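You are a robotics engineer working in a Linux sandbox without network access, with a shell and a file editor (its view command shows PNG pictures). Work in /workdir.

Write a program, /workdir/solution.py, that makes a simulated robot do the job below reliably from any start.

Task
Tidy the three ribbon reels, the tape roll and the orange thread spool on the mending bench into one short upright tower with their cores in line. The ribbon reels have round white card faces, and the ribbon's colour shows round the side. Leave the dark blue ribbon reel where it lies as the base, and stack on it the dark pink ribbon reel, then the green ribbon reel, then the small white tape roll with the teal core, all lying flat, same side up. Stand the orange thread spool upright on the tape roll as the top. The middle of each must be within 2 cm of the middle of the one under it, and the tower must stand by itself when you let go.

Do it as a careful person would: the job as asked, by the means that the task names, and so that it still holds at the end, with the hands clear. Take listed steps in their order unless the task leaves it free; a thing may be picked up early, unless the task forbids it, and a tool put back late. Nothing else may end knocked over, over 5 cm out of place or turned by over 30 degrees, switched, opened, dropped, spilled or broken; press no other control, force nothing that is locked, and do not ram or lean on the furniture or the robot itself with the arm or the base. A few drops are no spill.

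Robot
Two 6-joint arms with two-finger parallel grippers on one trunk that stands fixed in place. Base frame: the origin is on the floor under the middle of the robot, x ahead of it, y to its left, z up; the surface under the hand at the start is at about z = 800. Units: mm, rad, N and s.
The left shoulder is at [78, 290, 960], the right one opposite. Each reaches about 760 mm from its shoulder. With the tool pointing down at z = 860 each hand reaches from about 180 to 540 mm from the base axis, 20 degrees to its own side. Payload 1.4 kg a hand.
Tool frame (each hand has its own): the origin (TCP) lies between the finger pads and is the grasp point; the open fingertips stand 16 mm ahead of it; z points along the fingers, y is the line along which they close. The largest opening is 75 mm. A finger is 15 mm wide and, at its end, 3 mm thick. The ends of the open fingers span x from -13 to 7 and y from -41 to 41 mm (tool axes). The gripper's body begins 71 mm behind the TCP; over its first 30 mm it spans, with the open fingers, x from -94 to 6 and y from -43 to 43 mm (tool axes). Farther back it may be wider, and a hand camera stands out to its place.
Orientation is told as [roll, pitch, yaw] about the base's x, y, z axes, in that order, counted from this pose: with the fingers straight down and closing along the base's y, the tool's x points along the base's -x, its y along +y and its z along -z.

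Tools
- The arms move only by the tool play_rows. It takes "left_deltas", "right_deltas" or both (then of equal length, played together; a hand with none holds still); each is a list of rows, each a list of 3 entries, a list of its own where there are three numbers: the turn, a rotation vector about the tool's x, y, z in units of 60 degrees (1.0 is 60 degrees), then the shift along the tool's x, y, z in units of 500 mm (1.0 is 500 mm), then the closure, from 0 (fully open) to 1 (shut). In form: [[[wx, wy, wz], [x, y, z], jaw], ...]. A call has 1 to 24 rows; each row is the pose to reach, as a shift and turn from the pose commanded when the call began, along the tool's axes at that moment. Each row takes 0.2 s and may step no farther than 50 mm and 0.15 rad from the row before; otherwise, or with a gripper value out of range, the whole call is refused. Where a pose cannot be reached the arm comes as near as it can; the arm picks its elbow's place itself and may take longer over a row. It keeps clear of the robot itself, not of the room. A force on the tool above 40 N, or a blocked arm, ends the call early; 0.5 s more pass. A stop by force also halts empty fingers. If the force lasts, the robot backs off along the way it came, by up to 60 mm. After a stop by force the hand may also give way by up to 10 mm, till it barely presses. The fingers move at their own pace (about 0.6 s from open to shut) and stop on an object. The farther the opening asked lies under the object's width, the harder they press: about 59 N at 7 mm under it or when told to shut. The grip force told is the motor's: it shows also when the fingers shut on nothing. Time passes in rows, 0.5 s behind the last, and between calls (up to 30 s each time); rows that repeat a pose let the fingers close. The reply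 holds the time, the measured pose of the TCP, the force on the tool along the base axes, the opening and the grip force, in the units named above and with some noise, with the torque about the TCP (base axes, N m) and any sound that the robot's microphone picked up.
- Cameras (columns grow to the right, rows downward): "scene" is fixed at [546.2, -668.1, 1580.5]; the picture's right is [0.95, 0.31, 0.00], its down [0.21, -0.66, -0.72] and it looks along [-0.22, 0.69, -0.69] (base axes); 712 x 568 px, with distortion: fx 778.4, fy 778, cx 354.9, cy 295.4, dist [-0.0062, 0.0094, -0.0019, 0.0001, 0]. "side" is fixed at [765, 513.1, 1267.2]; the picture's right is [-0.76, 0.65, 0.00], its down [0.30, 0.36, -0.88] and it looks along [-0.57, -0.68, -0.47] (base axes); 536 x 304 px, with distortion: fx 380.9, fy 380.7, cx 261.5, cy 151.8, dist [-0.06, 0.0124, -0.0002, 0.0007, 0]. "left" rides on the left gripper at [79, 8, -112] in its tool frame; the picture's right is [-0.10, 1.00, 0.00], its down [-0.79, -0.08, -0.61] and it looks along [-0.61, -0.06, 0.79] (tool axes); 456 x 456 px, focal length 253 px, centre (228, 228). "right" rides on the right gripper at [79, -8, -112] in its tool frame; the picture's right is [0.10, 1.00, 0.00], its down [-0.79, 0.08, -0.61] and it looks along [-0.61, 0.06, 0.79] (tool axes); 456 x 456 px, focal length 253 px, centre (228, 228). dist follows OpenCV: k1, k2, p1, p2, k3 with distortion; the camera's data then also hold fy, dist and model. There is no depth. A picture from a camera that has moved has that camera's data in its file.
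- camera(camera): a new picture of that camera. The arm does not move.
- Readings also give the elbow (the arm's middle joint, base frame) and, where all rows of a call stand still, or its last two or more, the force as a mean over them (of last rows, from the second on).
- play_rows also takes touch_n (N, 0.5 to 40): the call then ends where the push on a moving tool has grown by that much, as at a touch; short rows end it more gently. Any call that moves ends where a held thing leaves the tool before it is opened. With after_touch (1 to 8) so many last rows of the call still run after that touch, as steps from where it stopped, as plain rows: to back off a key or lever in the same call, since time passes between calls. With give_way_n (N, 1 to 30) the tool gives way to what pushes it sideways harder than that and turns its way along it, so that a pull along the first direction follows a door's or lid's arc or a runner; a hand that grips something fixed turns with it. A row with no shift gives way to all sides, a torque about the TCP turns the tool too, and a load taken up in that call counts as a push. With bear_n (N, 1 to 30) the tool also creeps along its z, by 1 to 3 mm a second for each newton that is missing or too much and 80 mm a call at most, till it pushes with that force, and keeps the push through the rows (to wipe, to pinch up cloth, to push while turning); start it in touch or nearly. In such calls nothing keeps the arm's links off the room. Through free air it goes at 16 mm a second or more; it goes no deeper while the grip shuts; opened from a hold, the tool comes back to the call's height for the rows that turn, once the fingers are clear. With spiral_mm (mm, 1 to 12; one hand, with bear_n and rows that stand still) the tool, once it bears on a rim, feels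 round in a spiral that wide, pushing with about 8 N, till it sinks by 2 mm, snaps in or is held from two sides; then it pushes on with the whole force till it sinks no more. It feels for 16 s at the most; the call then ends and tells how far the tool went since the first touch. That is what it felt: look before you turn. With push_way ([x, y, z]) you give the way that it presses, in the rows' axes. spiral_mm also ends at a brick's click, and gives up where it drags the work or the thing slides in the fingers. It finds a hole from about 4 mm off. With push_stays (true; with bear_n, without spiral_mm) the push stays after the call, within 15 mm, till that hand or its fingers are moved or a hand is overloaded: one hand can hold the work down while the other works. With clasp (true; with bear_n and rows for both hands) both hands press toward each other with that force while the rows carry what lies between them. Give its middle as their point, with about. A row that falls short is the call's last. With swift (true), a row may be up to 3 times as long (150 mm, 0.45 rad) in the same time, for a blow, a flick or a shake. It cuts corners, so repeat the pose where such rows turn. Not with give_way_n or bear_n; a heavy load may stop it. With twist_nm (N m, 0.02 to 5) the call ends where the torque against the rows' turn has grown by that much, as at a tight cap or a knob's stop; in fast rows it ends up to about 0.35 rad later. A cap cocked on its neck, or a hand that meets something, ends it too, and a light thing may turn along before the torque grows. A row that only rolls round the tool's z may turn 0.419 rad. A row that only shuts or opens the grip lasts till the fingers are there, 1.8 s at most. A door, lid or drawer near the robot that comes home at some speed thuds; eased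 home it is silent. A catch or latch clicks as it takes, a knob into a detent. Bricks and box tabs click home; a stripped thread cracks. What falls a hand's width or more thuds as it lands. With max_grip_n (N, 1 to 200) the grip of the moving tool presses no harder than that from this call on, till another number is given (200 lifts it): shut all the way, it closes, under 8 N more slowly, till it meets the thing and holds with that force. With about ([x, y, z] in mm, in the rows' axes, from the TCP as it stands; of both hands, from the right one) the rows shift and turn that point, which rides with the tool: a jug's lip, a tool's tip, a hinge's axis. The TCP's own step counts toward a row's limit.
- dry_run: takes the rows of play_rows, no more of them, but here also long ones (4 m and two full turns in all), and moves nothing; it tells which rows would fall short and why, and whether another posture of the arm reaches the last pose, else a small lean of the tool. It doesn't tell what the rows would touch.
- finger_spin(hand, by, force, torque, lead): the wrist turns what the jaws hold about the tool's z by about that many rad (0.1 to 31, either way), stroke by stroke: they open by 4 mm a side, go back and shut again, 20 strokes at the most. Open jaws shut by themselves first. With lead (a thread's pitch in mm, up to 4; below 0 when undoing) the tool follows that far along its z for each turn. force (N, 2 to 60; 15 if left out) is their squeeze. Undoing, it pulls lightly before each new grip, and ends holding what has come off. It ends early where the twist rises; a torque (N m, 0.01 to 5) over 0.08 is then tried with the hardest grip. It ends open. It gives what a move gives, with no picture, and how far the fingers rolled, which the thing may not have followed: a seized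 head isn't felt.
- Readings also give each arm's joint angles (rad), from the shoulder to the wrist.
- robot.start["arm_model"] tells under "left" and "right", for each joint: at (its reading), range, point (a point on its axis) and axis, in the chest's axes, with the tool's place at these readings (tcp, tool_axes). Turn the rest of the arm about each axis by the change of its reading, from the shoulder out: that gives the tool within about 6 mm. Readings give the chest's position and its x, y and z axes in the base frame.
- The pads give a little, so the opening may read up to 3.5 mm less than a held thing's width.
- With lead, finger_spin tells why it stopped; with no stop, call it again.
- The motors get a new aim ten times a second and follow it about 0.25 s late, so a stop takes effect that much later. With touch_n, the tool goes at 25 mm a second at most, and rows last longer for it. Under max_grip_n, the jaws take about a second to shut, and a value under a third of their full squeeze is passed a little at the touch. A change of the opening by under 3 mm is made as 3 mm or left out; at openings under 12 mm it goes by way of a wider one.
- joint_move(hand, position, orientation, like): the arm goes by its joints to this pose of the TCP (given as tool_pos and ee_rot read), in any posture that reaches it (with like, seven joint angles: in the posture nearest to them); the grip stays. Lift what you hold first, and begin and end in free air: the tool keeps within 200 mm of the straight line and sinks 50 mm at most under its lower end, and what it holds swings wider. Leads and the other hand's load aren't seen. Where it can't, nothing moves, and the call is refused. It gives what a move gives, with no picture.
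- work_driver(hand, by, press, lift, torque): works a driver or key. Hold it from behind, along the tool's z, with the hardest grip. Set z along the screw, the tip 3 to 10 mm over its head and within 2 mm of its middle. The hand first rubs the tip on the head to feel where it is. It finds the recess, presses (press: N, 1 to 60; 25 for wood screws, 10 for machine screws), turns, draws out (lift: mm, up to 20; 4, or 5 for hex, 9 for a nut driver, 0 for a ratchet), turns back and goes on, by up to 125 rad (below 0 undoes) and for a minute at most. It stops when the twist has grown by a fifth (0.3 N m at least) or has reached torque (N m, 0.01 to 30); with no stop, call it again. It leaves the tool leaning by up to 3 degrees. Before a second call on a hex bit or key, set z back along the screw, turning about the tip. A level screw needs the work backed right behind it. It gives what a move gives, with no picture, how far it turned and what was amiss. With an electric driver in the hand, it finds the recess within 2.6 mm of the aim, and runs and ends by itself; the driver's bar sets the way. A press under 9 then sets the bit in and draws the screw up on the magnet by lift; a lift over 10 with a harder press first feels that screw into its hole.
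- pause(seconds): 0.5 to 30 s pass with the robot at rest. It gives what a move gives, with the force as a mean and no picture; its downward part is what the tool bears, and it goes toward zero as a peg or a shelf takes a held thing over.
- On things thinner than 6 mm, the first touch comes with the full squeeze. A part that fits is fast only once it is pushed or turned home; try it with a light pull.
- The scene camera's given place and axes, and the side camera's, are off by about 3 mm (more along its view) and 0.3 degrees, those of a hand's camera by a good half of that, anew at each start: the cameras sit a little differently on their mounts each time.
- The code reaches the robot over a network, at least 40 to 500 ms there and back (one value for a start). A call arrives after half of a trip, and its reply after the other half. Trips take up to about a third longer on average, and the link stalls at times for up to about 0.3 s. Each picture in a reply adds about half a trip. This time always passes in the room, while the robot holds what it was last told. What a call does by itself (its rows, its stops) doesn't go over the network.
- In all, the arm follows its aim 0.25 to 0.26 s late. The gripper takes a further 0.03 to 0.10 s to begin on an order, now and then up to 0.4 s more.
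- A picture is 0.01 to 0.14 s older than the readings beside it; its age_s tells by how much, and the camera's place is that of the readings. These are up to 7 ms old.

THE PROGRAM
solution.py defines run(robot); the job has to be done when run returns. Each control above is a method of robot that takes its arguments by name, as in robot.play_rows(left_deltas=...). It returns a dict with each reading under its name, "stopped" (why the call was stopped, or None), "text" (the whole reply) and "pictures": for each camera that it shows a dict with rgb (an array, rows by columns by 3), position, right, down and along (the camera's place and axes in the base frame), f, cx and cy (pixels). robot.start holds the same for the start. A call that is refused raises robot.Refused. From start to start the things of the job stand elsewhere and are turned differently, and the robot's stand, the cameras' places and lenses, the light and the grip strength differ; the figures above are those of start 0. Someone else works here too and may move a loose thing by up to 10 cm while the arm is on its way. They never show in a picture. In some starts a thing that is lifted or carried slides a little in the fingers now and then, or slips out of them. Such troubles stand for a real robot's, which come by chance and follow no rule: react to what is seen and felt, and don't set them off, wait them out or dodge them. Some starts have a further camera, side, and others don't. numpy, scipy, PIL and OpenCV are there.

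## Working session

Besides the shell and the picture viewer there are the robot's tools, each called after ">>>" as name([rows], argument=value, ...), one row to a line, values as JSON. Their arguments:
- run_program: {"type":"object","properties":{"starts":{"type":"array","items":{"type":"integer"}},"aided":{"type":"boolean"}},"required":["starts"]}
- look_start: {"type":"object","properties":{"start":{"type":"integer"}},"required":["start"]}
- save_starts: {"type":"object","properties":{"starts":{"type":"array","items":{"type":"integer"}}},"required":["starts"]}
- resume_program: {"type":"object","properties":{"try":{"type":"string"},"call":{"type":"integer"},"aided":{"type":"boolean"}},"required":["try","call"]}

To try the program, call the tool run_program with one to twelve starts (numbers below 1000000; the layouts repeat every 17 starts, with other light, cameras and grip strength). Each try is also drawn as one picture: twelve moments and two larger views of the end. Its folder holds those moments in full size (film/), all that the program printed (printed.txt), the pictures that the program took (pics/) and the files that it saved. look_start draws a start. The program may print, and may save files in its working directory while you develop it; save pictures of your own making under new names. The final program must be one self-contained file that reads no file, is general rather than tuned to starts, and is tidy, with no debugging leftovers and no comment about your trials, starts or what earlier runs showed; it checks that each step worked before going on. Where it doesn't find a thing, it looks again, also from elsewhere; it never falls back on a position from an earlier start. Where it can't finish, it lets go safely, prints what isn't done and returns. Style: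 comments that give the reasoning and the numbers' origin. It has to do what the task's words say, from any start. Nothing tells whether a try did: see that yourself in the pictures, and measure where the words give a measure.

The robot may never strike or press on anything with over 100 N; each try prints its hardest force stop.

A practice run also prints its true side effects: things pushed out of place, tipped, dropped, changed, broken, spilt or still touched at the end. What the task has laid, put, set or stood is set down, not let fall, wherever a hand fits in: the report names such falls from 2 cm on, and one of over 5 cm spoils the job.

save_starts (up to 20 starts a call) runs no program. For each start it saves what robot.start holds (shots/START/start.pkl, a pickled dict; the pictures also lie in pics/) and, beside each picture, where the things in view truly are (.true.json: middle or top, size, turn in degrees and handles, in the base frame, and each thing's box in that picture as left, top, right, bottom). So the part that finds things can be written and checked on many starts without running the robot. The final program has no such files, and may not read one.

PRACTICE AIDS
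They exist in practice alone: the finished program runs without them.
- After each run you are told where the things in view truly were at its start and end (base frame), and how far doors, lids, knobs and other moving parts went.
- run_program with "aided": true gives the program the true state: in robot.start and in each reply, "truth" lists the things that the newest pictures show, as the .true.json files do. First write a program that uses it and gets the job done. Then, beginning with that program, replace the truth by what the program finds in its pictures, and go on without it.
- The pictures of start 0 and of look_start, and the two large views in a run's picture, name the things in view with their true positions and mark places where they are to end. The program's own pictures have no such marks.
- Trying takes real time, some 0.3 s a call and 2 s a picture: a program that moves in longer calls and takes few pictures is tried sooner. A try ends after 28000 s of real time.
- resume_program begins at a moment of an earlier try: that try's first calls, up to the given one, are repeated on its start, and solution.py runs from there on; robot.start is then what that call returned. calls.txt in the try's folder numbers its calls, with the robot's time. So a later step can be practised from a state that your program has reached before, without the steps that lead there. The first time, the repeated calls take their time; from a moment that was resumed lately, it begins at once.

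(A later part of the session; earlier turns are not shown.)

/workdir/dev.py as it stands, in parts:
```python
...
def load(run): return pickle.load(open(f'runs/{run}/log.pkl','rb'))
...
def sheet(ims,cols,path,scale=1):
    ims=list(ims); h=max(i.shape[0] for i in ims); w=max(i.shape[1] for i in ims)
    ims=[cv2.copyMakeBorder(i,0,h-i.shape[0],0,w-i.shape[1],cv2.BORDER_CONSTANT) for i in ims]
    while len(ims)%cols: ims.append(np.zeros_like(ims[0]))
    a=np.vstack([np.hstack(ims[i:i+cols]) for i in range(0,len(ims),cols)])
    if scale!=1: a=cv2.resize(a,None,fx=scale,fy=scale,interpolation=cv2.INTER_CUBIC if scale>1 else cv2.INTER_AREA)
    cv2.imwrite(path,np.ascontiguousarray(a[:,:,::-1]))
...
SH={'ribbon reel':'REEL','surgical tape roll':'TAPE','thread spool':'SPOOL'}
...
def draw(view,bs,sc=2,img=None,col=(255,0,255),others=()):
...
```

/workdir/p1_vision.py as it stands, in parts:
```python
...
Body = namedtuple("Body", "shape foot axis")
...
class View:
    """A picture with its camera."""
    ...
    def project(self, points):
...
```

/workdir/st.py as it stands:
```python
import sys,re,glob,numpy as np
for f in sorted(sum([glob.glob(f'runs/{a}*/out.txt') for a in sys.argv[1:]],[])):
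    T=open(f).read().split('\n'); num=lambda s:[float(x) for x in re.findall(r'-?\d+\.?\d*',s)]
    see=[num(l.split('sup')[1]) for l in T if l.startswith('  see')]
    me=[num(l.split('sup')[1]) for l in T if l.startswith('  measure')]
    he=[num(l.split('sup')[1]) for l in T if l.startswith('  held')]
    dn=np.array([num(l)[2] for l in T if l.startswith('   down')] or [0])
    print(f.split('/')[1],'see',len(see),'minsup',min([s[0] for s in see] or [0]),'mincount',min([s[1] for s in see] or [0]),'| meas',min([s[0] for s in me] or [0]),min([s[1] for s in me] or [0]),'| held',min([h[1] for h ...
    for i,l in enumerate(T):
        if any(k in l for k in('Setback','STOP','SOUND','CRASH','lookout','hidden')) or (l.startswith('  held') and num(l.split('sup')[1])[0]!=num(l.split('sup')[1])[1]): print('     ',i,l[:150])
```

>>> run_program(starts=[17,19,22,23,24,25,27,28,31,32,33], aided=true)

```text
start 17: the program ran to its end; ended at 143 s after 103 calls; force stops 0; side effects: none; picture: runs/008_start17/film.png
truly, at the start (base frame, mm): ribbon reel middle [382.0, -164.0, 812.0], turned -126.0 degrees; ribbon reel middle [572.0, 57.0, 812.0], turned -132.0 degrees; ribbon reel middle [335.0, 121.0, 812.0], turned -74.0 degrees; surgical tape roll middle [486.0, 142.0, 806.0], turned -13.0 degrees; thread spool middle [526.0, -29.0, 825.0], turned 74.0 degrees; sewing start button middle [695.0, 190.0, 970.0], slid to -0.0 (shut 0.0, open 3.0); leather tag middle [580.0, -290.0, 802.0], turned 87.0 degrees; eyelet press plunger middle [680.0, -390.0, 984.0], slid to -0.0 (shut 0.0, open 29.0); cloth patch middle [606.0, 353.0, 801.0], its own corners [[670.0, 284.0, 801.0], [673.0, 412.0, 802.0], [546.0, 420.0, 803.0], [543.0, 292.0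, 802.0]], 100% lying open; notions chest top left drawer middle [470.0, -479.0, 634.0], slid to 0.0 (shut 0.0, open 384.0); wound bobbin middle [692.0, 190.0, 852.0], turned 90.0 degrees; sewing speed dial middle [672.0, -95.0, 1010.0], turned to 60.0 degrees (shut 0.0, open 120.0); empty bobbin middle [600.0, -210.0, 806.0], turned 90.0 degrees
truly, at the end (base frame, mm): ribbon reel middle [575.0, 57.0, 836.0], turned -96.0 degrees; ribbon reel middle [573.0, 57.0, 812.0], turned -132.0 degrees; ribbon reel middle [569.0, 62.0, 860.0], turned -63.0 degrees; surgical tape roll middle [569.0, 63.0, 878.0], turned -20.0 degrees; thread spool middle [573.0, 70.0, 910.0], turned 48.0 degrees; leather tag middle [580.0, -290.0, 802.0], turned 87.0 degrees; cloth patch middle [606.0, 353.0, 801.0], its own corners [[670.0, 284.0, 801.0], [673.0, 412.0, 802.0], [546.0, 420.0, 803.0], [543.0, 292.0, 802.0]], 100% lying open; notions chest top left drawer middle [470.0, -479.0, 634.0], slid to 0.0 (shut 0.0, open 384.0); eyelet press plunger middle [680.0, -390.0, 984.0], slid to -0.0 (shut 0.0, open 29.0); tailor chalk middle [662.0, 479.0, 803.0], turned 110.0 degrees; empty bobbin middle [600.0, -210.0, 806.0], turned 90.0 degrees; leather tag middle [665.0, -290.0, 802.0], turned 96.0 degrees
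truly, parts that move: sewing start button slides from 0 (shut) to 3 (open) mm: -0 at the start, -0 to -0 on the way, -0 at the end; eyelet press plunger slides from 0 (shut) to 29 (open) mm: -0 at the start, -0 to -0 on the way, -0 at the end; notions chest top left drawer slides from 0 (shut) to 384 (open) mm: 0 at the start, 0 to 0 on the way, 0 at the end; sewing speed dial turns from 0 (shut) to 120 (open) degrees: 60 at the start, 60 to 60 on the way, 60 at the end; sewing machine power switch turns from 0 (shut) to 36 (open) degrees: -0 at the start, -0 to -0 on the way, -0 at the end; sewing machine handwheel turns from 0 (shut) to 360 (open) degrees: 0 at the start, 0 to 0 on the way, 0 at the end; bobbin winder turns from 0 (shut) to 360 (open) degrees: 0 at the start, 0 to 0 on the way, 0 at the end; presser foot slides from 0 (shut) to 26 (open) mm: 0.1 at the start, 0.1 to 0.1 on the way, 0.1 at the end
pink ': [573, 62, 824], 'green': [569, 62, 848], 'tape ': [572, 68, 872], 'spool': [571, 69, 885]} []
The tower stands.

start 19: the program ran to its end; ended at 209 s after 128 calls; force stops 0; side effects: none; picture: runs/008_start19/film.png
truly, at the start (base frame, mm): ribbon reel middle [439.0, -94.0, 812.0], turned -95.0 degrees; ribbon reel middle [613.0, -87.0, 812.0], turned -83.0 degrees; ribbon reel middle [395.0, 206.0, 812.0], turned -61.0 degrees; surgical tape roll middle [564.0, 187.0, 806.0], turned 16.0 degrees; thread spool middle [536.0, -56.0, 825.0], turned 141.0 degrees
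truly, at the end (base frame, mm): ribbon reel middle [615.0, -88.0, 836.0], turned -103.0 degrees; ribbon reel middle [613.0, -87.0, 812.0], turned -83.0 degrees; ribbon reel middle [615.0, -89.0, 860.0], turned -97.0 degrees; surgical tape roll middle [616.0, -90.0, 878.0], turned -7.0 degrees; thread spool middle [620.0, -96.0, 910.0], turned 141.0 degrees; leather tag middle [680.0, -390.0, 802.0], turned 87.0 degrees
truly, parts that move: mending chest top right drawer slides from 0 (shut) to 384 (open) mm: 0 at the start, 0 to 0 on the way, 0 at the end; sewing machine power switch turns from 0 (shut) to 36 (open) degrees: -0 at the start, -0 to -0 on the way, -0 at the end; sewing speed dial turns from 0 (shut) to 120 (open) degrees: 60 at the start, 60 to 60 on the way, 60 at the end; sewing start button slides from 0 (shut) to 3 (open) mm: -0 at the start, -0 to -0 on the way, -0 at the end; sewing machine handwheel turns from 0 (shut) to 360 (open) degrees: 0 at the start, 0 to 0 on the way, 0 at the end; presser foot slides from 0 (shut) to 26 (open) mm: 0.1 at the start, 0.1 to 0.1 on the way, 0.1 at the end; bobbin winder lever turns from 0 (shut) to 36 (open) degrees: -0 at the start, -0 to -0 on the way, -0 at the end; eyelet press plunger slides from 0 (shut) to 29 (open) mm: -0 at the start, -0 to -0 on the way, -0 at the end
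 ': [609, -87, 824], 'green': [611, -86, 848], 'tape ': [614, -94, 872], 'spool': [616, -96, 885]} []
The tower stands.

start 22: the program ran to its end; ended at 170 s after 111 calls; force stops 0; side effects: none; picture: runs/008_start22/film.png
truly, at the start (base frame, mm): ribbon reel middle [347.0, -151.0, 812.0], turned 95.0 degrees; ribbon reel middle [342.0, 37.0, 812.0], turned -33.0 degrees; ribbon reel middle [445.0, 153.0, 812.0], turned 98.0 degrees; surgical tape roll middle [417.0, 240.0, 806.0], turned 60.0 degrees; thread spool middle [506.0, -87.0, 825.0], turned 7.0 degrees
truly, at the end (base frame, mm): ribbon reel middle [340.0, 40.0, 836.0], turned 110.0 degrees; ribbon reel middle [342.0, 37.0, 812.0], turned -33.0 degrees; ribbon reel middle [338.0, 41.0, 860.0], turned 75.0 degrees; surgical tape roll middle [338.0, 42.0, 878.0], turned 27.0 degrees; thread spool middle [335.0, 47.0, 910.0], turned 12.0 degrees; tailor chalk middle [542.0, 479.0, 803.0], turned 110.0 degrees; leather tag middle [630.0, -290.0, 802.0], turned 87.0 degrees; cloth patch middle [656.0, 353.0, 801.0], its own corners [[720.0, 284.0, 801.0], [722.0, 412.0, 802.0], [596.0, 420.0, 803.0], [593.0, 292.0, 802.0]], 100% lying open; notions chest top left drawer middle [520.0, -478.0, 634.0], slid to 0.0 (shut 0.0, open 384.0); eyelet press plunger middle [730.0, -390.0, 984.0], slid to -0.0 (shut 0.0, open 29.0); empty bobbin middle [650.0, -210.0, 806.0], turned 90.0 degrees
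truly, parts that move: notions chest top left drawer slides from 0 (shut) to 384 (open) mm: 0 at the start, 0 to 0 on the way, 0 at the end; eyelet press plunger slides from 0 (shut) to 29 (open) mm: -0 at the start, -0 to -0 on the way, -0 at the end; sewing speed dial turns from 0 (shut) to 120 (open) degrees: 60 at the start, 60 to 60 on the way, 60 at the end; sewing start button slides from 0 (shut) to 3 (open) mm: -0 at the start, -0 to -0 on the way, -0 at the end; presser foot slides from 0 (shut) to 26 (open) mm: 0.1 at the start, 0.1 to 0.1 on the way, 0.1 at the end; sewing machine power switch turns from 0 (shut) to 36 (open) degrees: -0 at the start, -0 to -0 on the way, -0 at the end; bobbin winder lever turns from 0 (shut) to 36 (open) degrees: -0 at the start, -0 to -0 on the way, -0 at the end; bobbin winder turns from 0 (shut) to 360 (open) degrees: 0 at the start, 0 to 0 on the way, 0 at the end
pink ': [335, 41, 824], 'green': [332, 41, 848], 'tape ': [332, 48, 872], 'spool': [330, 46, 885]} []
The tower stands.

start 23: the program ran to its end; ended at 154 s after 104 calls; force stops 0; side effects: none; picture: runs/008_start23/film.png
truly, at the start (base frame, mm): ribbon reel middle [343.0, -67.0, 812.0], turned -160.0 degrees; ribbon reel middle [457.0, -38.0, 812.0], turned 13.0 degrees; ribbon reel middle [288.0, 132.0, 812.0], turned 99.0 degrees; surgical tape roll middle [594.0, 46.0, 806.0], turned -2.0 degrees; thread spool middle [556.0, -53.0, 825.0], turned -43.0 degrees; cloth patch middle [606.0, 253.0, 801.0], its own corners [[670.0, 184.0, 801.0], [673.0, 312.0, 802.0], [546.0, 320.0, 803.0], [543.0, 192.0, 802.0]], 100% lying open; sewing start button middle [695.0, 90.0, 970.0], slid to -0.0 (shut 0.0, open 3.0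); wound bobbin middle [692.0, 90.0, 852.0], turned 90.0 degrees; sewing speed dial middle [672.0, -195.0, 1010.0], turned to 60.0 degrees (shut 0.0, open 120.0); tailor chalk middle [610.0, 379.0, 803.0], turned 110.0 degrees; sewing machine power switch middle [670.0, -195.0, 882.0], turned to -0.0 degrees (shut 0.0, open 36.0)
truly, at the end (base frame, mm): ribbon reel middle [453.0, -35.0, 836.0], turned -147.0 degrees; ribbon reel middle [457.0, -38.0, 812.0], turned 13.0 degrees; ribbon reel middle [451.0, -32.0, 860.0], turned 95.0 degrees; surgical tape roll middle [451.0, -32.0, 878.0], turned -27.0 degrees; thread spool middle [450.0, -24.0, 910.0], turned -36.0 degrees; leather tag middle [580.0, -390.0, 802.0], turned 87.0 degrees; empty bobbin middle [600.0, -310.0, 806.0], turned 90.0 degrees; tailor chalk middle [610.0, 379.0, 803.0], turned 110.0 degrees; eyelet press plunger middle [680.0, -490.0, 984.0], slid to -0.0 (shut 0.0, open 29.0); cloth patch middle [606.0, 253.0, 801.0], its own corners [[670.0, 184.0, 801.0], [673.0, 312.0, 802.0], [546.0, 320.0, 803.0], [543.0, 192.0, 802.0]], 100% lying open; notions chest top left drawer middle [470.0, -579.0, 634.0], slid to 0.0 (shut 0.0, open 384.0); empty bobbin middle [650.0, -310.0, 806.0], turned 90.0 degrees; leather tag middle [665.0, -390.0, 802.0], turned 96.0 degrees; clothes press dial middle [592.0, 730.0, 826.0], turned to 0.0 degrees (shut 0.0, open 120.0); sewing speed dial middle [672.0, -195.0, 1010.0], turned to 60.0 degrees (shut 0.0, open 120.0)
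truly, parts that move: sewing start button slides from 0 (shut) to 3 (open) mm: -0 at the start, -0 to -0 on the way, -0 at the end; sewing speed dial turns from 0 (shut) to 120 (open) degrees: 60 at the start, 60 to 60 on the way, 60 at the end; sewing machine power switch turns from 0 (shut) to 36 (open) degrees: -0 at the start, -0 to -0 on the way, -0 at the end; eyelet press plunger slides from 0 (shut) to 29 (open) mm: -0 at the start, -0 to -0 on the way, -0 at the end; notions chest top left drawer slides from 0 (shut) to 384 (open) mm: 0 at the start, 0 to 0 on the way, 0 at the end; presser foot slides from 0 (shut) to 26 (open) mm: 0.1 at the start, 0.1 to 0.1 on the way, 0.1 at the end; bobbin winder turns from 0 (shut) to 360 (open) degrees: 0 at the start, 0 to 0 on the way, 0 at the end; clothes press dial turns from 0 (shut) to 120 (open) degrees: 0 at the start, 0 to 0 on the way, 0 at the end
 ': [455, -42, 824], 'green': [454, -40, 848], 'tape ': [451, -33, 872], 'spool': [452, -32, 885]} []
The tower stands.

start 24: the program ran to its end; ended at 203 s after 125 calls; force stops 0; side effects: none; picture: runs/008_start24/film.png
truly, at the start (base frame, mm): ribbon reel middle [341.0, -122.0, 812.0], turned -106.0 degrees; ribbon reel middle [562.0, -27.0, 812.0], turned -3.0 degrees; ribbon reel middle [348.0, 192.0, 812.0], turned 133.0 degrees; surgical tape roll middle [544.0, 182.0, 806.0], turned -176.0 degrees; thread spool middle [493.0, -59.0, 825.0], turned 140.0 degrees
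truly, at the end (base frame, mm): ribbon reel middle [559.0, -29.0, 836.0], turned -119.0 degrees; ribbon reel middle [562.0, -27.0, 812.0], turned -2.0 degrees; ribbon reel middle [557.0, -30.0, 860.0], turned 102.0 degrees; surgical tape roll middle [559.0, -32.0, 878.0], turned 164.0 degrees; thread spool middle [558.0, -38.0, 910.0], turned 136.0 degrees; leather tag middle [630.0, -340.0, 802.0], turned 87.0 degrees; notions chest top left drawer middle [520.0, -528.0, 634.0], slid to 0.0 (shut 0.0, open 384.0); cloth patch middle [656.0, 303.0, 801.0], its own corners [[720.0, 234.0, 801.0], [723.0, 362.0, 802.0], [596.0, 370.0, 803.0], [593.0, 242.0, 802.0]], 100% lying open; empty bobbin middle [650.0, -260.0, 806.0], turned 90.0 degrees; eyelet press plunger middle [730.0, -440.0, 984.0], slid to -0.0 (shut 0.0, open 29.0)
truly, parts that move: mending chest top right drawer slides from 0 (shut) to 384 (open) mm: 0 at the start, 0 to 0 on the way, 0 at the end; sewing machine power switch turns from 0 (shut) to 36 (open) degrees: -0 at the start, -0 to -0 on the way, -0 at the end; sewing speed dial turns from 0 (shut) to 120 (open) degrees: 60 at the start, 60 to 60 on the way, 60 at the end; sewing machine handwheel turns from 0 (shut) to 360 (open) degrees: 0 at the start, 0 to 0 on the way, 0 at the end; presser foot slides from 0 (shut) to 26 (open) mm: 0.1 at the start, 0.1 to 0.1 on the way, 0.1 at the end; notions chest top left drawer slides from 0 (shut) to 384 (open) mm: 0 at the start, 0 to 0 on the way, 0 at the end; sewing start button slides from 0 (shut) to 3 (open) mm: -0 at the start, -0 to -0 on the way, -0 at the end; bobbin winder lever turns from 0 (shut) to 36 (open) degrees: -0 at the start, -0 to -0 on the way, -0 at the end
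 ': [561, -21, 824], 'green': [561, -21, 848], 'tape ': [559, -30, 872], 'spool': [561, -30, 885]} []
The tower stands.

start 25: the program ran to its end; ended at 205 s after 113 calls; force stops 0; side effects: none; picture: runs/008_start25/film.png
truly, at the start (base frame, mm): ribbon reel middle [406.0, -177.0, 812.0], turned -136.0 degrees; ribbon reel middle [461.0, -7.0, 812.0], turned -76.0 degrees; ribbon reel middle [332.0, 173.0, 812.0], turned 154.0 degrees; surgical tape roll middle [613.0, 139.0, 806.0], turned 81.0 degrees; thread spool middle [606.0, -17.0, 825.0], turned 55.0 degrees; cloth patch middle [606.0, 253.0, 801.0], its own corners [[670.0, 184.0, 801.0], [673.0, 312.0, 802.0], [546.0, 320.0, 803.0], [543.0, 192.0, 802.0]], 100% lying open; leather tag middle [580.0, -390.0, 802.0], turned 87.0 degrees; sewing start button middle [695.0, 90.0, 970.0], slid to -0.0 (shut 0.0, open 3.0); eyelet press plunger middle [680.0, -490.0, 984.0], slid to -0.0 (shut 0.0, open 29.0); empty bobbin middle [600.0, -310.0, 806.0], turned 90.0 degrees; wound bobbin middle [692.0, 90.0, 852.0], turned 90.0 degrees; tailor chalk middle [577.0, 423.0, 803.0], turned 110.0 degrees
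truly, at the end (base frame, mm): ribbon reel middle [460.0, -8.0, 836.0], turned -119.0 degrees; ribbon reel middle [461.0, -7.0, 812.0], turned -76.0 degrees; ribbon reel middle [458.0, -5.0, 860.0], turned 144.0 degrees; surgical tape roll middle [460.0, -5.0, 878.0], turned 39.0 degrees; thread spool middle [460.0, 0.0, 910.0], turned 73.0 degrees; tailor chalk middle [577.0, 423.0, 803.0], turned 110.0 degrees; leather tag middle [580.0, -390.0, 802.0], turned 87.0 degrees; empty bobbin middle [600.0, -310.0, 806.0], turned 90.0 degrees; eyelet press plunger middle [680.0, -490.0, 984.0], slid to -0.0 (shut 0.0, open 29.0); cloth patch middle [606.0, 253.0, 801.0], its own corners [[670.0, 184.0, 801.0], [673.0, 312.0, 802.0], [546.0, 320.0, 803.0], [543.0, 192.0, 802.0]], 100% lying open; notions chest top left drawer middle [470.0, -579.0, 634.0], slid to 0.0 (shut 0.0, open 384.0); leather tag middle [665.0, -390.0, 802.0], turned 96.0 degrees; empty bobbin middle [650.0, -310.0, 806.0], turned 90.0 degrees; clothes press dial middle [592.0, 730.0, 826.0], turned to 0.0 degrees (shut 0.0, open 120.0)
truly, parts that move: sewing start button slides from 0 (shut) to 3 (open) mm: -0 at the start, -0 to -0 on the way, -0 at the end; eyelet press plunger slides from 0 (shut) to 29 (open) mm: -0 at the start, -0 to -0 on the way, -0 at the end; clothes press dial turns from 0 (shut) to 120 (open) degrees: 0 at the start, 0 to 0 on the way, 0 at the end; sewing machine power switch turns from 0 (shut) to 36 (open) degrees: -0 at the start, -0 to -0 on the way, -0 at the end; sewing speed dial turns from 0 (shut) to 120 (open) degrees: 60 at the start, 60 to 60 on the way, 60 at the end; sewing machine handwheel turns from 0 (shut) to 360 (open) degrees: 0 at the start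, 0 to 0 on the way, 0 at the end; presser foot slides from 0 (shut) to 26 (open) mm: 0.1 at the start, 0.1 to 0.1 on the way, 0.1 at the end; bobbin winder lever turns from 0 (shut) to 36 (open) degrees: -0 at the start, -0 to -0 on the way, -0 at the end
pink ': [455, -5, 824], 'green': [454, -4, 848], 'tape ': [455, -1, 872], 'spool': [456, -2, 885]} []
The tower stands.

start 27: the program ran to its end; ended at 175 s after 112 calls; force stops 0; side effects: none; picture: runs/008_start27/film.png
truly, at the start (base frame, mm): ribbon reel middle [461.0, -220.0, 812.0], turned -73.0 degrees; ribbon reel middle [494.0, -21.0, 812.0], turned -45.0 degrees; ribbon reel middle [339.0, -37.0, 812.0], turned 83.0 degrees; surgical tape roll middle [429.0, 94.0, 806.0], turned -179.0 degrees; thread spool middle [588.0, -134.0, 825.0], turned -121.0 degrees
truly, at the end (base frame, mm): ribbon reel middle [492.0, -22.0, 836.0], turned -51.0 degrees; ribbon reel middle [494.0, -21.0, 812.0], turned -45.0 degrees; ribbon reel middle [489.0, -19.0, 860.0], turned 97.0 degrees; surgical tape roll middle [487.0, -19.0, 878.0], turned 177.0 degrees; thread spool middle [482.0, -9.0, 910.0], turned -107.0 degrees; tailor chalk middle [595.0, 379.0, 803.0], turned 110.0 degrees; leather tag middle [630.0, -390.0, 802.0], turned 87.0 degrees; empty bobbin middle [650.0, -310.0, 806.0], turned 90.0 degrees; notions chest top left drawer middle [520.0, -579.0, 634.0], slid to 0.0 (shut 0.0, open 384.0)
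truly, parts that move: mending chest top right drawer slides from 0 (shut) to 384 (open) mm: 0 at the start, 0 to 0 on the way, 0 at the end; sewing machine power switch turns from 0 (shut) to 36 (open) degrees: -0 at the start, -0 to -0 on the way, -0 at the end; sewing speed dial turns from 0 (shut) to 120 (open) degrees: 60 at the start, 60 to 60 on the way, 60 at the end; sewing machine handwheel turns from 0 (shut) to 360 (open) degrees: 0 at the start, 0 to 0 on the way, 0 at the end; eyelet press plunger slides from 0 (shut) to 29 (open) mm: -0 at the start, -0 to -0 on the way, -0 at the end; sewing start button slides from 0 (shut) to 3 (open) mm: -0 at the start, -0 to -0 on the way, -0 at the end; presser foot slides from 0 (shut) to 26 (open) mm: 0.1 at the start, 0.1 to 0.1 on the way, 0.1 at the end; notions chest top left drawer slides from 0 (shut) to 384 (open) mm: 0 at the start, 0 to 0 on the way, 0 at the end
 ': [494, -23, 824], 'green': [492, -22, 848], 'tape ': [485, -12, 872], 'spool': [484, -12, 885]} []
The tower stands.

start 28: the program ran to its end; ended at 222 s after 117 calls; force stops 0; side effects: none; picture: runs/008_start28/film.png
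truly, at the start (base frame, mm): ribbon reel middle [535.0, -103.0, 812.0], turned -26.0 degrees; ribbon reel middle [542.0, -10.0, 812.0], turned 2.0 degrees; ribbon reel middle [559.0, 113.0, 812.0], turned -73.0 degrees; surgical tape roll middle [641.0, 120.0, 806.0], turned -150.0 degrees; thread spool middle [662.0, 19.0, 825.0], turned 148.0 degrees; leather tag middle [630.0, -340.0, 802.0], turned 87.0 degrees; cloth patch middle [656.0, 303.0, 801.0], its own corners [[720.0, 234.0, 801.0], [723.0, 362.0, 802.0], [596.0, 370.0, 803.0], [593.0, 242.0, 802.0]], 100% lying open; sewing start button middle [745.0, 140.0, 970.0], slid to -0.0 (shut 0.0, open 3.0)
truly, at the end (base frame, mm): ribbon reel middle [541.0, -12.0, 836.0], turned -27.0 degrees; ribbon reel middle [542.0, -10.0, 812.0], turned 2.0 degrees; ribbon reel middle [539.0, -9.0, 860.0], turned -85.0 degrees; surgical tape roll middle [540.0, -9.0, 878.0], turned -166.0 degrees; thread spool middle [543.0, -10.0, 910.0], turned 150.0 degrees; leather tag middle [630.0, -340.0, 802.0], turned 87.0 degrees; notions chest top left drawer middle [520.0, -528.0, 634.0], slid to 0.0 (shut 0.0, open 384.0); cloth patch middle [656.0, 303.0, 801.0], its own corners [[720.0, 234.0, 801.0], [723.0, 362.0, 802.0], [596.0, 370.0, 803.0], [593.0, 242.0, 802.0]], 100% lying open; empty bobbin middle [650.0, -260.0, 806.0], turned 90.0 degrees; eyelet press plunger middle [730.0, -440.0, 984.0], slid to -0.0 (shut 0.0, open 29.0)
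truly, parts that move: sewing start button slides from 0 (shut) to 3 (open) mm: -0 at the start, -0 to -0 on the way, -0 at the end; mending chest top right drawer slides from 0 (shut) to 384 (open) mm: 0 at the start, 0 to 0 on the way, 0 at the end; sewing machine power switch turns from 0 (shut) to 36 (open) degrees: -0 at the start, -0 to -0 on the way, -0 at the end; sewing speed dial turns from 0 (shut) to 120 (open) degrees: 60 at the start, 60 to 60 on the way, 60 at the end; sewing machine handwheel turns from 0 (shut) to 360 (open) degrees: 0 at the start, 0 to 0 on the way, 0 at the end; eyelet press plunger slides from 0 (shut) to 29 (open) mm: -0 at the start, -0 to -0 on the way, -0 at the end; bobbin winder lever turns from 0 (shut) to 36 (open) degrees: -0 at the start, -0 to -0 on the way, -0 at the end; presser foot slides from 0 (shut) to 26 (open) mm: 0.1 at the start, 0.1 to 0.1 on the way, 0.1 at the end
pink ': [542, -5, 824], 'green': [541, -2, 848], 'tape ': [543, -1, 872], 'spool': [544, -1, 885]} []
The tower stands.

start 31: the program ran to its end; ended at 159 s after 109 calls; force stops 0; side effects: none; picture: runs/008_start31/film.png
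truly, at the start (base frame, mm): ribbon reel middle [407.0, -151.0, 812.0], turned 79.0 degrees; ribbon reel middle [559.0, 55.0, 812.0], turned 52.0 degrees; ribbon reel middle [357.0, 61.0, 812.0], turned -147.0 degrees; surgical tape roll middle [492.0, 217.0, 806.0], turned -141.0 degrees; thread spool middle [586.0, -30.0, 825.0], turned -158.0 degrees; leather tag middle [630.0, -340.0, 802.0], turned 87.0 degrees; sewing start button middle [745.0, 140.0, 970.0], slid to -0.0 (shut 0.0, open 3.0); cloth patch middle [656.0, 303.0, 801.0], its own corners [[720.0, 234.0, 801.0], [723.0, 362.0, 802.0], [596.0, 370.0, 803.0], [593.0, 242.0, 802.0]], 100% lying open
truly, at the end (base frame, mm): ribbon reel middle [556.0, 58.0, 836.0], turned 105.0 degrees; ribbon reel middle [559.0, 55.0, 812.0], turned 52.0 degrees; ribbon reel middle [556.0, 59.0, 860.0], turned -134.0 degrees; surgical tape roll middle [557.0, 60.0, 878.0], turned -156.0 degrees; thread spool middle [555.0, 65.0, 910.0], turned -169.0 degrees; tailor chalk middle [627.0, 457.0, 803.0], turned 110.0 degrees; leather tag middle [630.0, -340.0, 802.0], turned 87.0 degrees; mending chest top right drawer middle [519.0, 529.0, 634.0], slid to 0.0 (shut 0.0, open 384.0); notions chest top left drawer middle [520.0, -528.0, 634.0], slid to 0.0 (shut 0.0, open 384.0); cloth patch middle [656.0, 303.0, 801.0], its own corners [[720.0, 234.0, 801.0], [723.0, 362.0, 802.0], [596.0, 370.0, 803.0], [593.0, 242.0, 802.0]], 100% lying open; empty bobbin middle [650.0, -260.0, 806.0], turned 90.0 degrees; eyelet press plunger middle [730.0, -440.0, 984.0], slid to -0.0 (shut 0.0, open 29.0)
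truly, parts that move: sewing start button slides from 0 (shut) to 3 (open) mm: -0 at the start, -0 to -0 on the way, -0 at the end; notions chest top left drawer slides from 0 (shut) to 384 (open) mm: 0 at the start, 0 to 0 on the way, 0 at the end; eyelet press plunger slides from 0 (shut) to 29 (open) mm: -0 at the start, -0 to -0 on the way, -0 at the end; sewing machine power switch turns from 0 (shut) to 36 (open) degrees: -0 at the start, -0 to -0 on the way, -0 at the end; sewing speed dial turns from 0 (shut) to 120 (open) degrees: 60 at the start, 60 to 60 on the way, 60 at the end; sewing machine handwheel turns from 0 (shut) to 360 (open) degrees: 0 at the start, 0 to 0 on the way, 0 at the end; presser foot slides from 0 (shut) to 26 (open) mm: 0.1 at the start, 0.1 to 0.1 on the way, 0.1 at the end; bobbin winder turns from 0 (shut) to 360 (open) degrees: 0 at the start, 0 to 0 on the way, 0 at the end
pink ': [550, 56, 824], 'green': [551, 57, 848], 'tape ': [552, 63, 872], 'spool': [552, 58, 885]} []
The tower stands.

start 32: the program ran to its end; ended at 265 s after 162 calls; force stops 0; side effects: none; picture: runs/008_start32/film.png
truly, at the start (base frame, mm): ribbon reel middle [456.0, -71.0, 812.0], turned -90.0 degrees; ribbon reel middle [570.0, -42.0, 812.0], turned 74.0 degrees; ribbon reel middle [379.0, 162.0, 812.0], turned 97.0 degrees; surgical tape roll middle [588.0, 181.0, 806.0], turned 9.0 degrees; thread spool middle [441.0, -203.0, 825.0], turned -68.0 degrees
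truly, at the end (base frame, mm): ribbon reel middle [570.0, -42.0, 836.0], turned -90.0 degrees; ribbon reel middle [570.0, -42.0, 812.0], turned 74.0 degrees; ribbon reel middle [566.0, -40.0, 860.0], turned 25.0 degrees; surgical tape roll middle [565.0, -41.0, 878.0], turned 12.0 degrees; thread spool middle [575.0, -44.0, 910.0], turned -55.0 degrees; tailor chalk middle [625.0, 379.0, 803.0], turned 110.0 degrees; leather tag middle [680.0, -390.0, 802.0], turned 87.0 degrees
truly, parts that move: mending chest top right drawer slides from 0 (shut) to 384 (open) mm: 0 at the start, 0 to 0 on the way, 0 at the end; sewing machine power switch turns from 0 (shut) to 36 (open) degrees: -0 at the start, -0 to -0 on the way, -0 at the end; sewing speed dial turns from 0 (shut) to 120 (open) degrees: 60 at the start, 60 to 60 on the way, 60 at the end; sewing start button slides from 0 (shut) to 3 (open) mm: -0 at the start, -0 to -0 on the way, -0 at the end; presser foot slides from 0 (shut) to 26 (open) mm: 0.1 at the start, 0.1 to 0.1 on the way, 0.1 at the end; eyelet press plunger slides from 0 (shut) to 29 (open) mm: -0 at the start, -0 to -0 on the way, -0 at the end; bobbin winder turns from 0 (shut) to 360 (open) degrees: 0 at the start, 0 to 0 on the way, 0 at the end; bobbin winder lever turns from 0 (shut) to 36 (open) degrees: -0 at the start, -0 to -0 on the way, -0 at the end
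 ': [563, -39, 824], 'green': [560, -35, 848], 'tape ': [564, -40, 872], 'spool': [569, -38, 885]} []
The tower stands.

start 33: the program ran to its end; ended at 556 s after 243 calls; force stops 0; side effects: none; picture: runs/008_start33/film.png
truly, at the start (base frame, mm): ribbon reel middle [610.0, -123.0, 812.0], turned 64.0 degrees; ribbon reel middle [498.0, 5.0, 812.0], turned 34.0 degrees; ribbon reel middle [441.0, 153.0, 812.0], turned -41.0 degrees; surgical tape roll middle [631.0, 140.0, 806.0], turned -166.0 degrees; thread spool middle [701.0, -109.0, 825.0], turned -154.0 degrees
truly, at the end (base frame, mm): ribbon reel middle [493.0, 3.0, 836.0], turned 81.0 degrees; ribbon reel middle [498.0, 5.0, 812.0], turned 34.0 degrees; ribbon reel middle [441.0, 153.0, 812.0], turned -41.0 degrees; surgical tape roll middle [631.0, 140.0, 806.0], turned -166.0 degrees; thread spool middle [701.0, -109.0, 825.0], turned -154.0 degrees; cloth patch middle [706.0, 253.0, 801.0], its own corners [[770.0, 184.0, 801.0], [773.0, 312.0, 802.0], [646.0, 320.0, 803.0], [643.0, 192.0, 802.0]], 100% lying open; wound bobbin middle [792.0, 90.0, 852.0], turned 90.0 degrees; sewing start button middle [795.0, 90.0, 970.0], slid to -0.0 (shut 0.0, open 3.0); presser foot middle [860.0, 117.0, 920.0], slid to 0.1 (shut 0.0, open 26.0); sewing machine power switch middle [771.0, -195.0, 882.0], turned to -0.0 degrees (shut 0.0, open 36.0); leather tag middle [680.0, -390.0, 802.0], turned 87.0 degrees; sewing machine middle [850.0, -50.0, 948.0], turned -90.0 degrees; tailor chalk middle [756.0, 379.0, 803.0], turned 110.0 degrees; sewing speed dial middle [772.0, -195.0, 1010.0], turned to 60.0 degrees (shut 0.0, open 120.0)
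truly, parts that move: mending chest top right drawer slides from 0 (shut) to 384 (open) mm: 0 at the start, 0 to 0 on the way, 0 at the end; sewing machine power switch turns from 0 (shut) to 36 (open) degrees: -0 at the start, -0 to -0 on the way, -0 at the end; sewing speed dial turns from 0 (shut) to 120 (open) degrees: 60 at the start, 60 to 60 on the way, 60 at the end; sewing machine handwheel turns from 0 (shut) to 360 (open) degrees: 0 at the start, 0 to 0 on the way, 0 at the end; bobbin winder lever turns from 0 (shut) to 36 (open) degrees: -0 at the start, -0 to -0 on the way, -0 at the end; eyelet press plunger slides from 0 (shut) to 29 (open) mm: -0 at the start, -0 to -0 on the way, -0 at the end; sewing start button slides from 0 (shut) to 3 (open) mm: -0 at the start, -0 to -0 on the way, -0 at the end; presser foot slides from 0 (shut) to 26 (open) mm: 0.1 at the start, 0.1 to 0.1 on the way, 0.1 at the end
-0.2  0. ] sup 6 7
Setback: the green reel is not where it was
Not done: green reel, tape roll, spool not in the tower.
```

```bash
cd /workdir && python3 st.py 008 | cut -c1-170 | head -90; sed -n 25,75p runs/008_start33/out.txt | cut -c1-170
```

```text
008_start17 see 25 minsup 76.0 mincount 22.0 | meas 77.0 34.0 | held 71.0 | down -2.1 3.1 | The tower stands.
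      115   held off [ 0.5 -0.5 -5.4] lean [-0.1 -0.1  0. ] sup 37 71 60 w 28.0
008_start19 see 28 minsup 65.0 mincount 43.0 | meas 84.0 42.0 | held 78.0 | down -0.8 5.8 | The tower stands.
      31   hidden ['spool']
      74   hidden ['spool']
008_start22 see 26 minsup 89.0 mincount 44.0 | meas 36.0 8.0 | held 80.0 | down -1.6 0.4 | The tower stands.
      110 Setback: the tape roll is not where it was
      116 Setback: the tape roll is not where it was
008_start23 see 25 minsup 85.0 mincount 35.0 | meas 91.0 21.0 | held 83.0 | down -1.3 0.9 | The tower stands.
008_start24 see 27 minsup 85.0 mincount 44.0 | meas 80.0 28.0 | held 73.0 | down -2.0 2.2 | The tower stands.
      31   hidden ['spool']
      71   hidden ['spool']
      105   hidden ['spool']
      124   held off [ -6.4  -3.9 -11.9] lean [ 0.1 -0.1  0. ] sup 45 98 65 w 28.2
      126   held off [ 1.1  0.7 -1.9] lean [ 1.4 -1.9  0. ] sup 78 96 77 w 28.2
008_start25 see 27 minsup 66.0 mincount 42.0 | meas 92.0 49.0 | held 61.0 | down -1.3 2.1 | The tower stands.
      48   held off [ 1.3 -0.4 -1.3] lean [ 0.9  3.2 -0. ] sup 47 87 81 w 63.3
      118   held off [-7.4 -2.4  0.4] lean [ 0.3 -0.4  0. ] sup 48 71 60 w 28.0
008_start27 see 24 minsup 84.0 mincount 36.0 | meas 76.0 26.0 | held 69.0 | down -1.4 2.1 | The tower stands.
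008_start28 see 31 minsup 71.0 mincount 40.0 | meas 89.0 48.0 | held 62.0 | down -1.4 1.8 | The tower stands.
      44   hidden ['green reel']
008_start31 see 28 minsup 82.0 mincount 44.0 | meas 91.0 45.0 | held 82.0 | down -1.3 1.2 | The tower stands.
008_start32 see 35 minsup 25.0 mincount 19.0 | meas 72.0 43.0 | held 68.0 | down -1.5 5.8 | The tower stands.
      17   held off [-2.1 -0.7  0. ] lean [ 0.2 -0.1  0. ] sup 36 68 74 w 64.5
      53 Setback: the pink reel is not where it was
      58   held off [-0.8 -0.2 -0.2] lean [ 0.1 -0.2  0. ] sup 67 82 88 w 64.1
      63 Setback: the pink reel is not where it was
      94 Setback: the pink reel is not where it was
      115 Setback: the tape roll is not where it was
      138   held off [ 0.5 -0.4 -2.1] lean [ 0.1  0.2 -0. ] sup 32 79 59 w 39.9
008_start33 see 33 minsup 2.0 mincount 2.0 | meas 80.0 72.0 | held 71.0 | down -2.1 2.7 | Not done: green reel, tape roll, spool n
      41 Setback: the green reel is not where it was
      48 Setback: the green reel is not where it was
      55 Setback: the green reel is not where it was
      62 Setback: the green reel is not where it was
      69 Setback: the green reel is not where it was
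      76 Setback: the green reel is not where it was
      83 Setback: the green reel is not where it was
      90 Setback: the green reel is not where it was
      97 Setback: the green reel is not where it was
      104 Setback: the green reel is not where it was
      111 Setback: the green reel is not where it was
      118 Setback: the green reel is not where it was
      125 Setback: the green reel is not where it was
      132 Setback: the green reel is not where it was
      139 Setback: the green reel is not where it was
      204 Setback: the green reel is not where it was
      211 Setback: the green reel is not where it was
      218 Setback: the green reel is not where it was
   miss [-3.1  0.2 -2.3]
      #27 right [([491.0, 1.0, 847.0], 0)]
  held off [0. 0. 0.] lean [ 0.4 -0.8  0. ] sup 74 74 77 w 65.9
  see blue reel off [-0.5  0.5  0.2] lean [-0.   0.1  0. ] sup 100 90
   miss [-1.6  0.3 -2.4]
      #29 right [([495.0, 4.0, 836.0], 0)]
  held off [ 0. -0.  0.] lean [ 0.2 -0.6  0. ] sup 73 73 66 w 65.9
   down [-1.7 -0.1 -1.3]
   down [-1.7 -0.1 -1.3]
      #32 right []
  measure pink reel [-1.9 -0.  -0.5] sup 82 80
      #33 scene []
      #34 side []
survey {'spool': [715, -104, 800], 'tape ': [642, 146, 800], 'blue ': [509, 10, 800], 'green': [470, 68, 800], 'pink ': [506, 9, 824]} []
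PLAN green reel left cost 0.5 tilt 30.0 grip 2.0 spot None
      #40 left []
  see green reel off [-0.3  0.2 -2.9] lean [ 0.  -0.1  0. ] sup 4 4
Setback: the green reel is not where it was
      #45 scene []
      #46 side []
survey {'spool': [715, -104, 800], 'tape ': [642, 146, 800], 'blue ': [509, 10, 800], 'green': [470, 68, 800], 'pink ': [506, 9, 824]} []
PLAN green reel left cost 1.7 tilt 30.0 grip 2.0 spot None
      #49 left []
  see green reel off [-3.4  7.4  2. ] lean [ 0.5 -0.1  0. ] sup 7 7
Setback: the green reel is not where it was
      #54 scene []
      #55 side []
survey {'spool': [715, -104, 800], 'tape ': [642, 146, 800], 'blue ': [509, 10, 800], 'green': [470, 68, 800], 'pink ': [506, 9, 824]} []
PLAN green reel left cost 2.0 tilt 45.0 grip 2.0 spot None
      #58 left []
  see green reel off [-1.9  1.3  0.5] lean [-0.2  0.1  0. ] sup 6 7
Setback: the green reel is not where it was
      #63 scene []
      #64 side []
survey {'spool': [715, -104, 800], 'tape ': [642, 146, 800], 'blue ': [509, 10, 800], 'green': [470, 68, 800], 'pink ': [506, 9, 824]} []
PLAN green reel left cost 2.4 tilt 45.0 grip 2.0 spot None
      #67 left []
  see green reel off [26.  11.5  1.1] lean [-0.3 -0.3  0. ] sup 7 8
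Setback: the green reel is not where it was
      #72 scene []
      #73 side []
survey {'spool': [715, -104, 800], 'tape ': [642, 146, 800], 'blue ': [509, 10, 800], 'green': [470, 68, 800], 'pink ': [506, 9, 824]} []
PLAN green reel left cost 5.0 tilt 45.0 grip 2.0 spot None
      #76 left []
  see green reel off [-5.8 -3.5  1.3] lean [-0.7 -0.2  0. ] sup 6 7
Setback: the green reel is not where it was
      #81 scene []
      #82 side []
survey {'spool': [715, -104, 800], 'tape ': [642, 146, 800], 'blue ': [509, 10, 800], 'green': [470, 68, 800], 'pink ': [506, 9, 824]} []
PLAN green reel left cost 8.3 tilt 30.0 grip 2.0 spot None
      #85 left []
```

```bash
cd /workdir && head -12 runs/008_start33/out.txt | cut -c1-170; python3 - <<'E'
from dev import *
log=load('008_start33')
ims=[]
for i in (3,4,33,34):
    c,p=list(log[i][2]['pictures'].items())[0]
    v=L.View(p); b=L.Body(L.REEL,np.array([470.,68,800]),L.UP)
    px=v.project(b.foot).astype(int); s=5 if c=='scene' else 6
    im=draw(v,[b],sc=s); h=210
    ims.append(im[max(0,px[1]*s-h-40):px[1]*s+h-40,max(0,px[0]*s-2*h):px[0]*s+2*h])
    print(i,c,[(t['centre']) for t in log[i][2].get('truth',[]) if t['name'] in SH])
sheet(ims,2,'viz/a.png')
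E
```

```text
      #3 scene []
      #4 side []
survey {'spool': [715, -104, 800], 'tape ': [642, 146, 800], 'blue ': [509, 10, 800], 'pink ': [623, -117, 800], 'green': [451, 158, 800]} []
PLAN pink reel right cost 0.4 tilt 35.0 grip 2.0 spot None
      #10 right []
  see pink reel off [-9.5 -4.   3. ] lean [ 2.1  1.6 -0. ] sup 92 113
      #11 scene []
      #12 side []
      #14 right []
  see pink reel off [ 0.   0.1 -0.1] lean [ 0.  -0.1  0. ] sup 96 119
   miss [-2.3  0.3 -3.5]
      #16 right []
3 scene [[610.0, -123.0, 812.0], [498.0, 5.0, 812.0], [441.0, 153.0, 812.0], [631.0, 140.0, 806.0], [701.0, -109.0, 825.0]]
4 side [[610.0, -123.0, 812.0], [498.0, 5.0, 812.0], [441.0, 153.0, 812.0], [631.0, 140.0, 806.0], [701.0, -109.0, 825.0]]
33 scene [[495.0, 4.0, 836.0], [498.0, 5.0, 812.0], [441.0, 153.0, 812.0], [631.0, 140.0, 806.0], [701.0, -109.0, 825.0]]
34 side [[495.0, 4.0, 836.0], [498.0, 5.0, 812.0], [441.0, 153.0, 812.0], [631.0, 140.0, 806.0], [701.0, -109.0, 825.0]]
```

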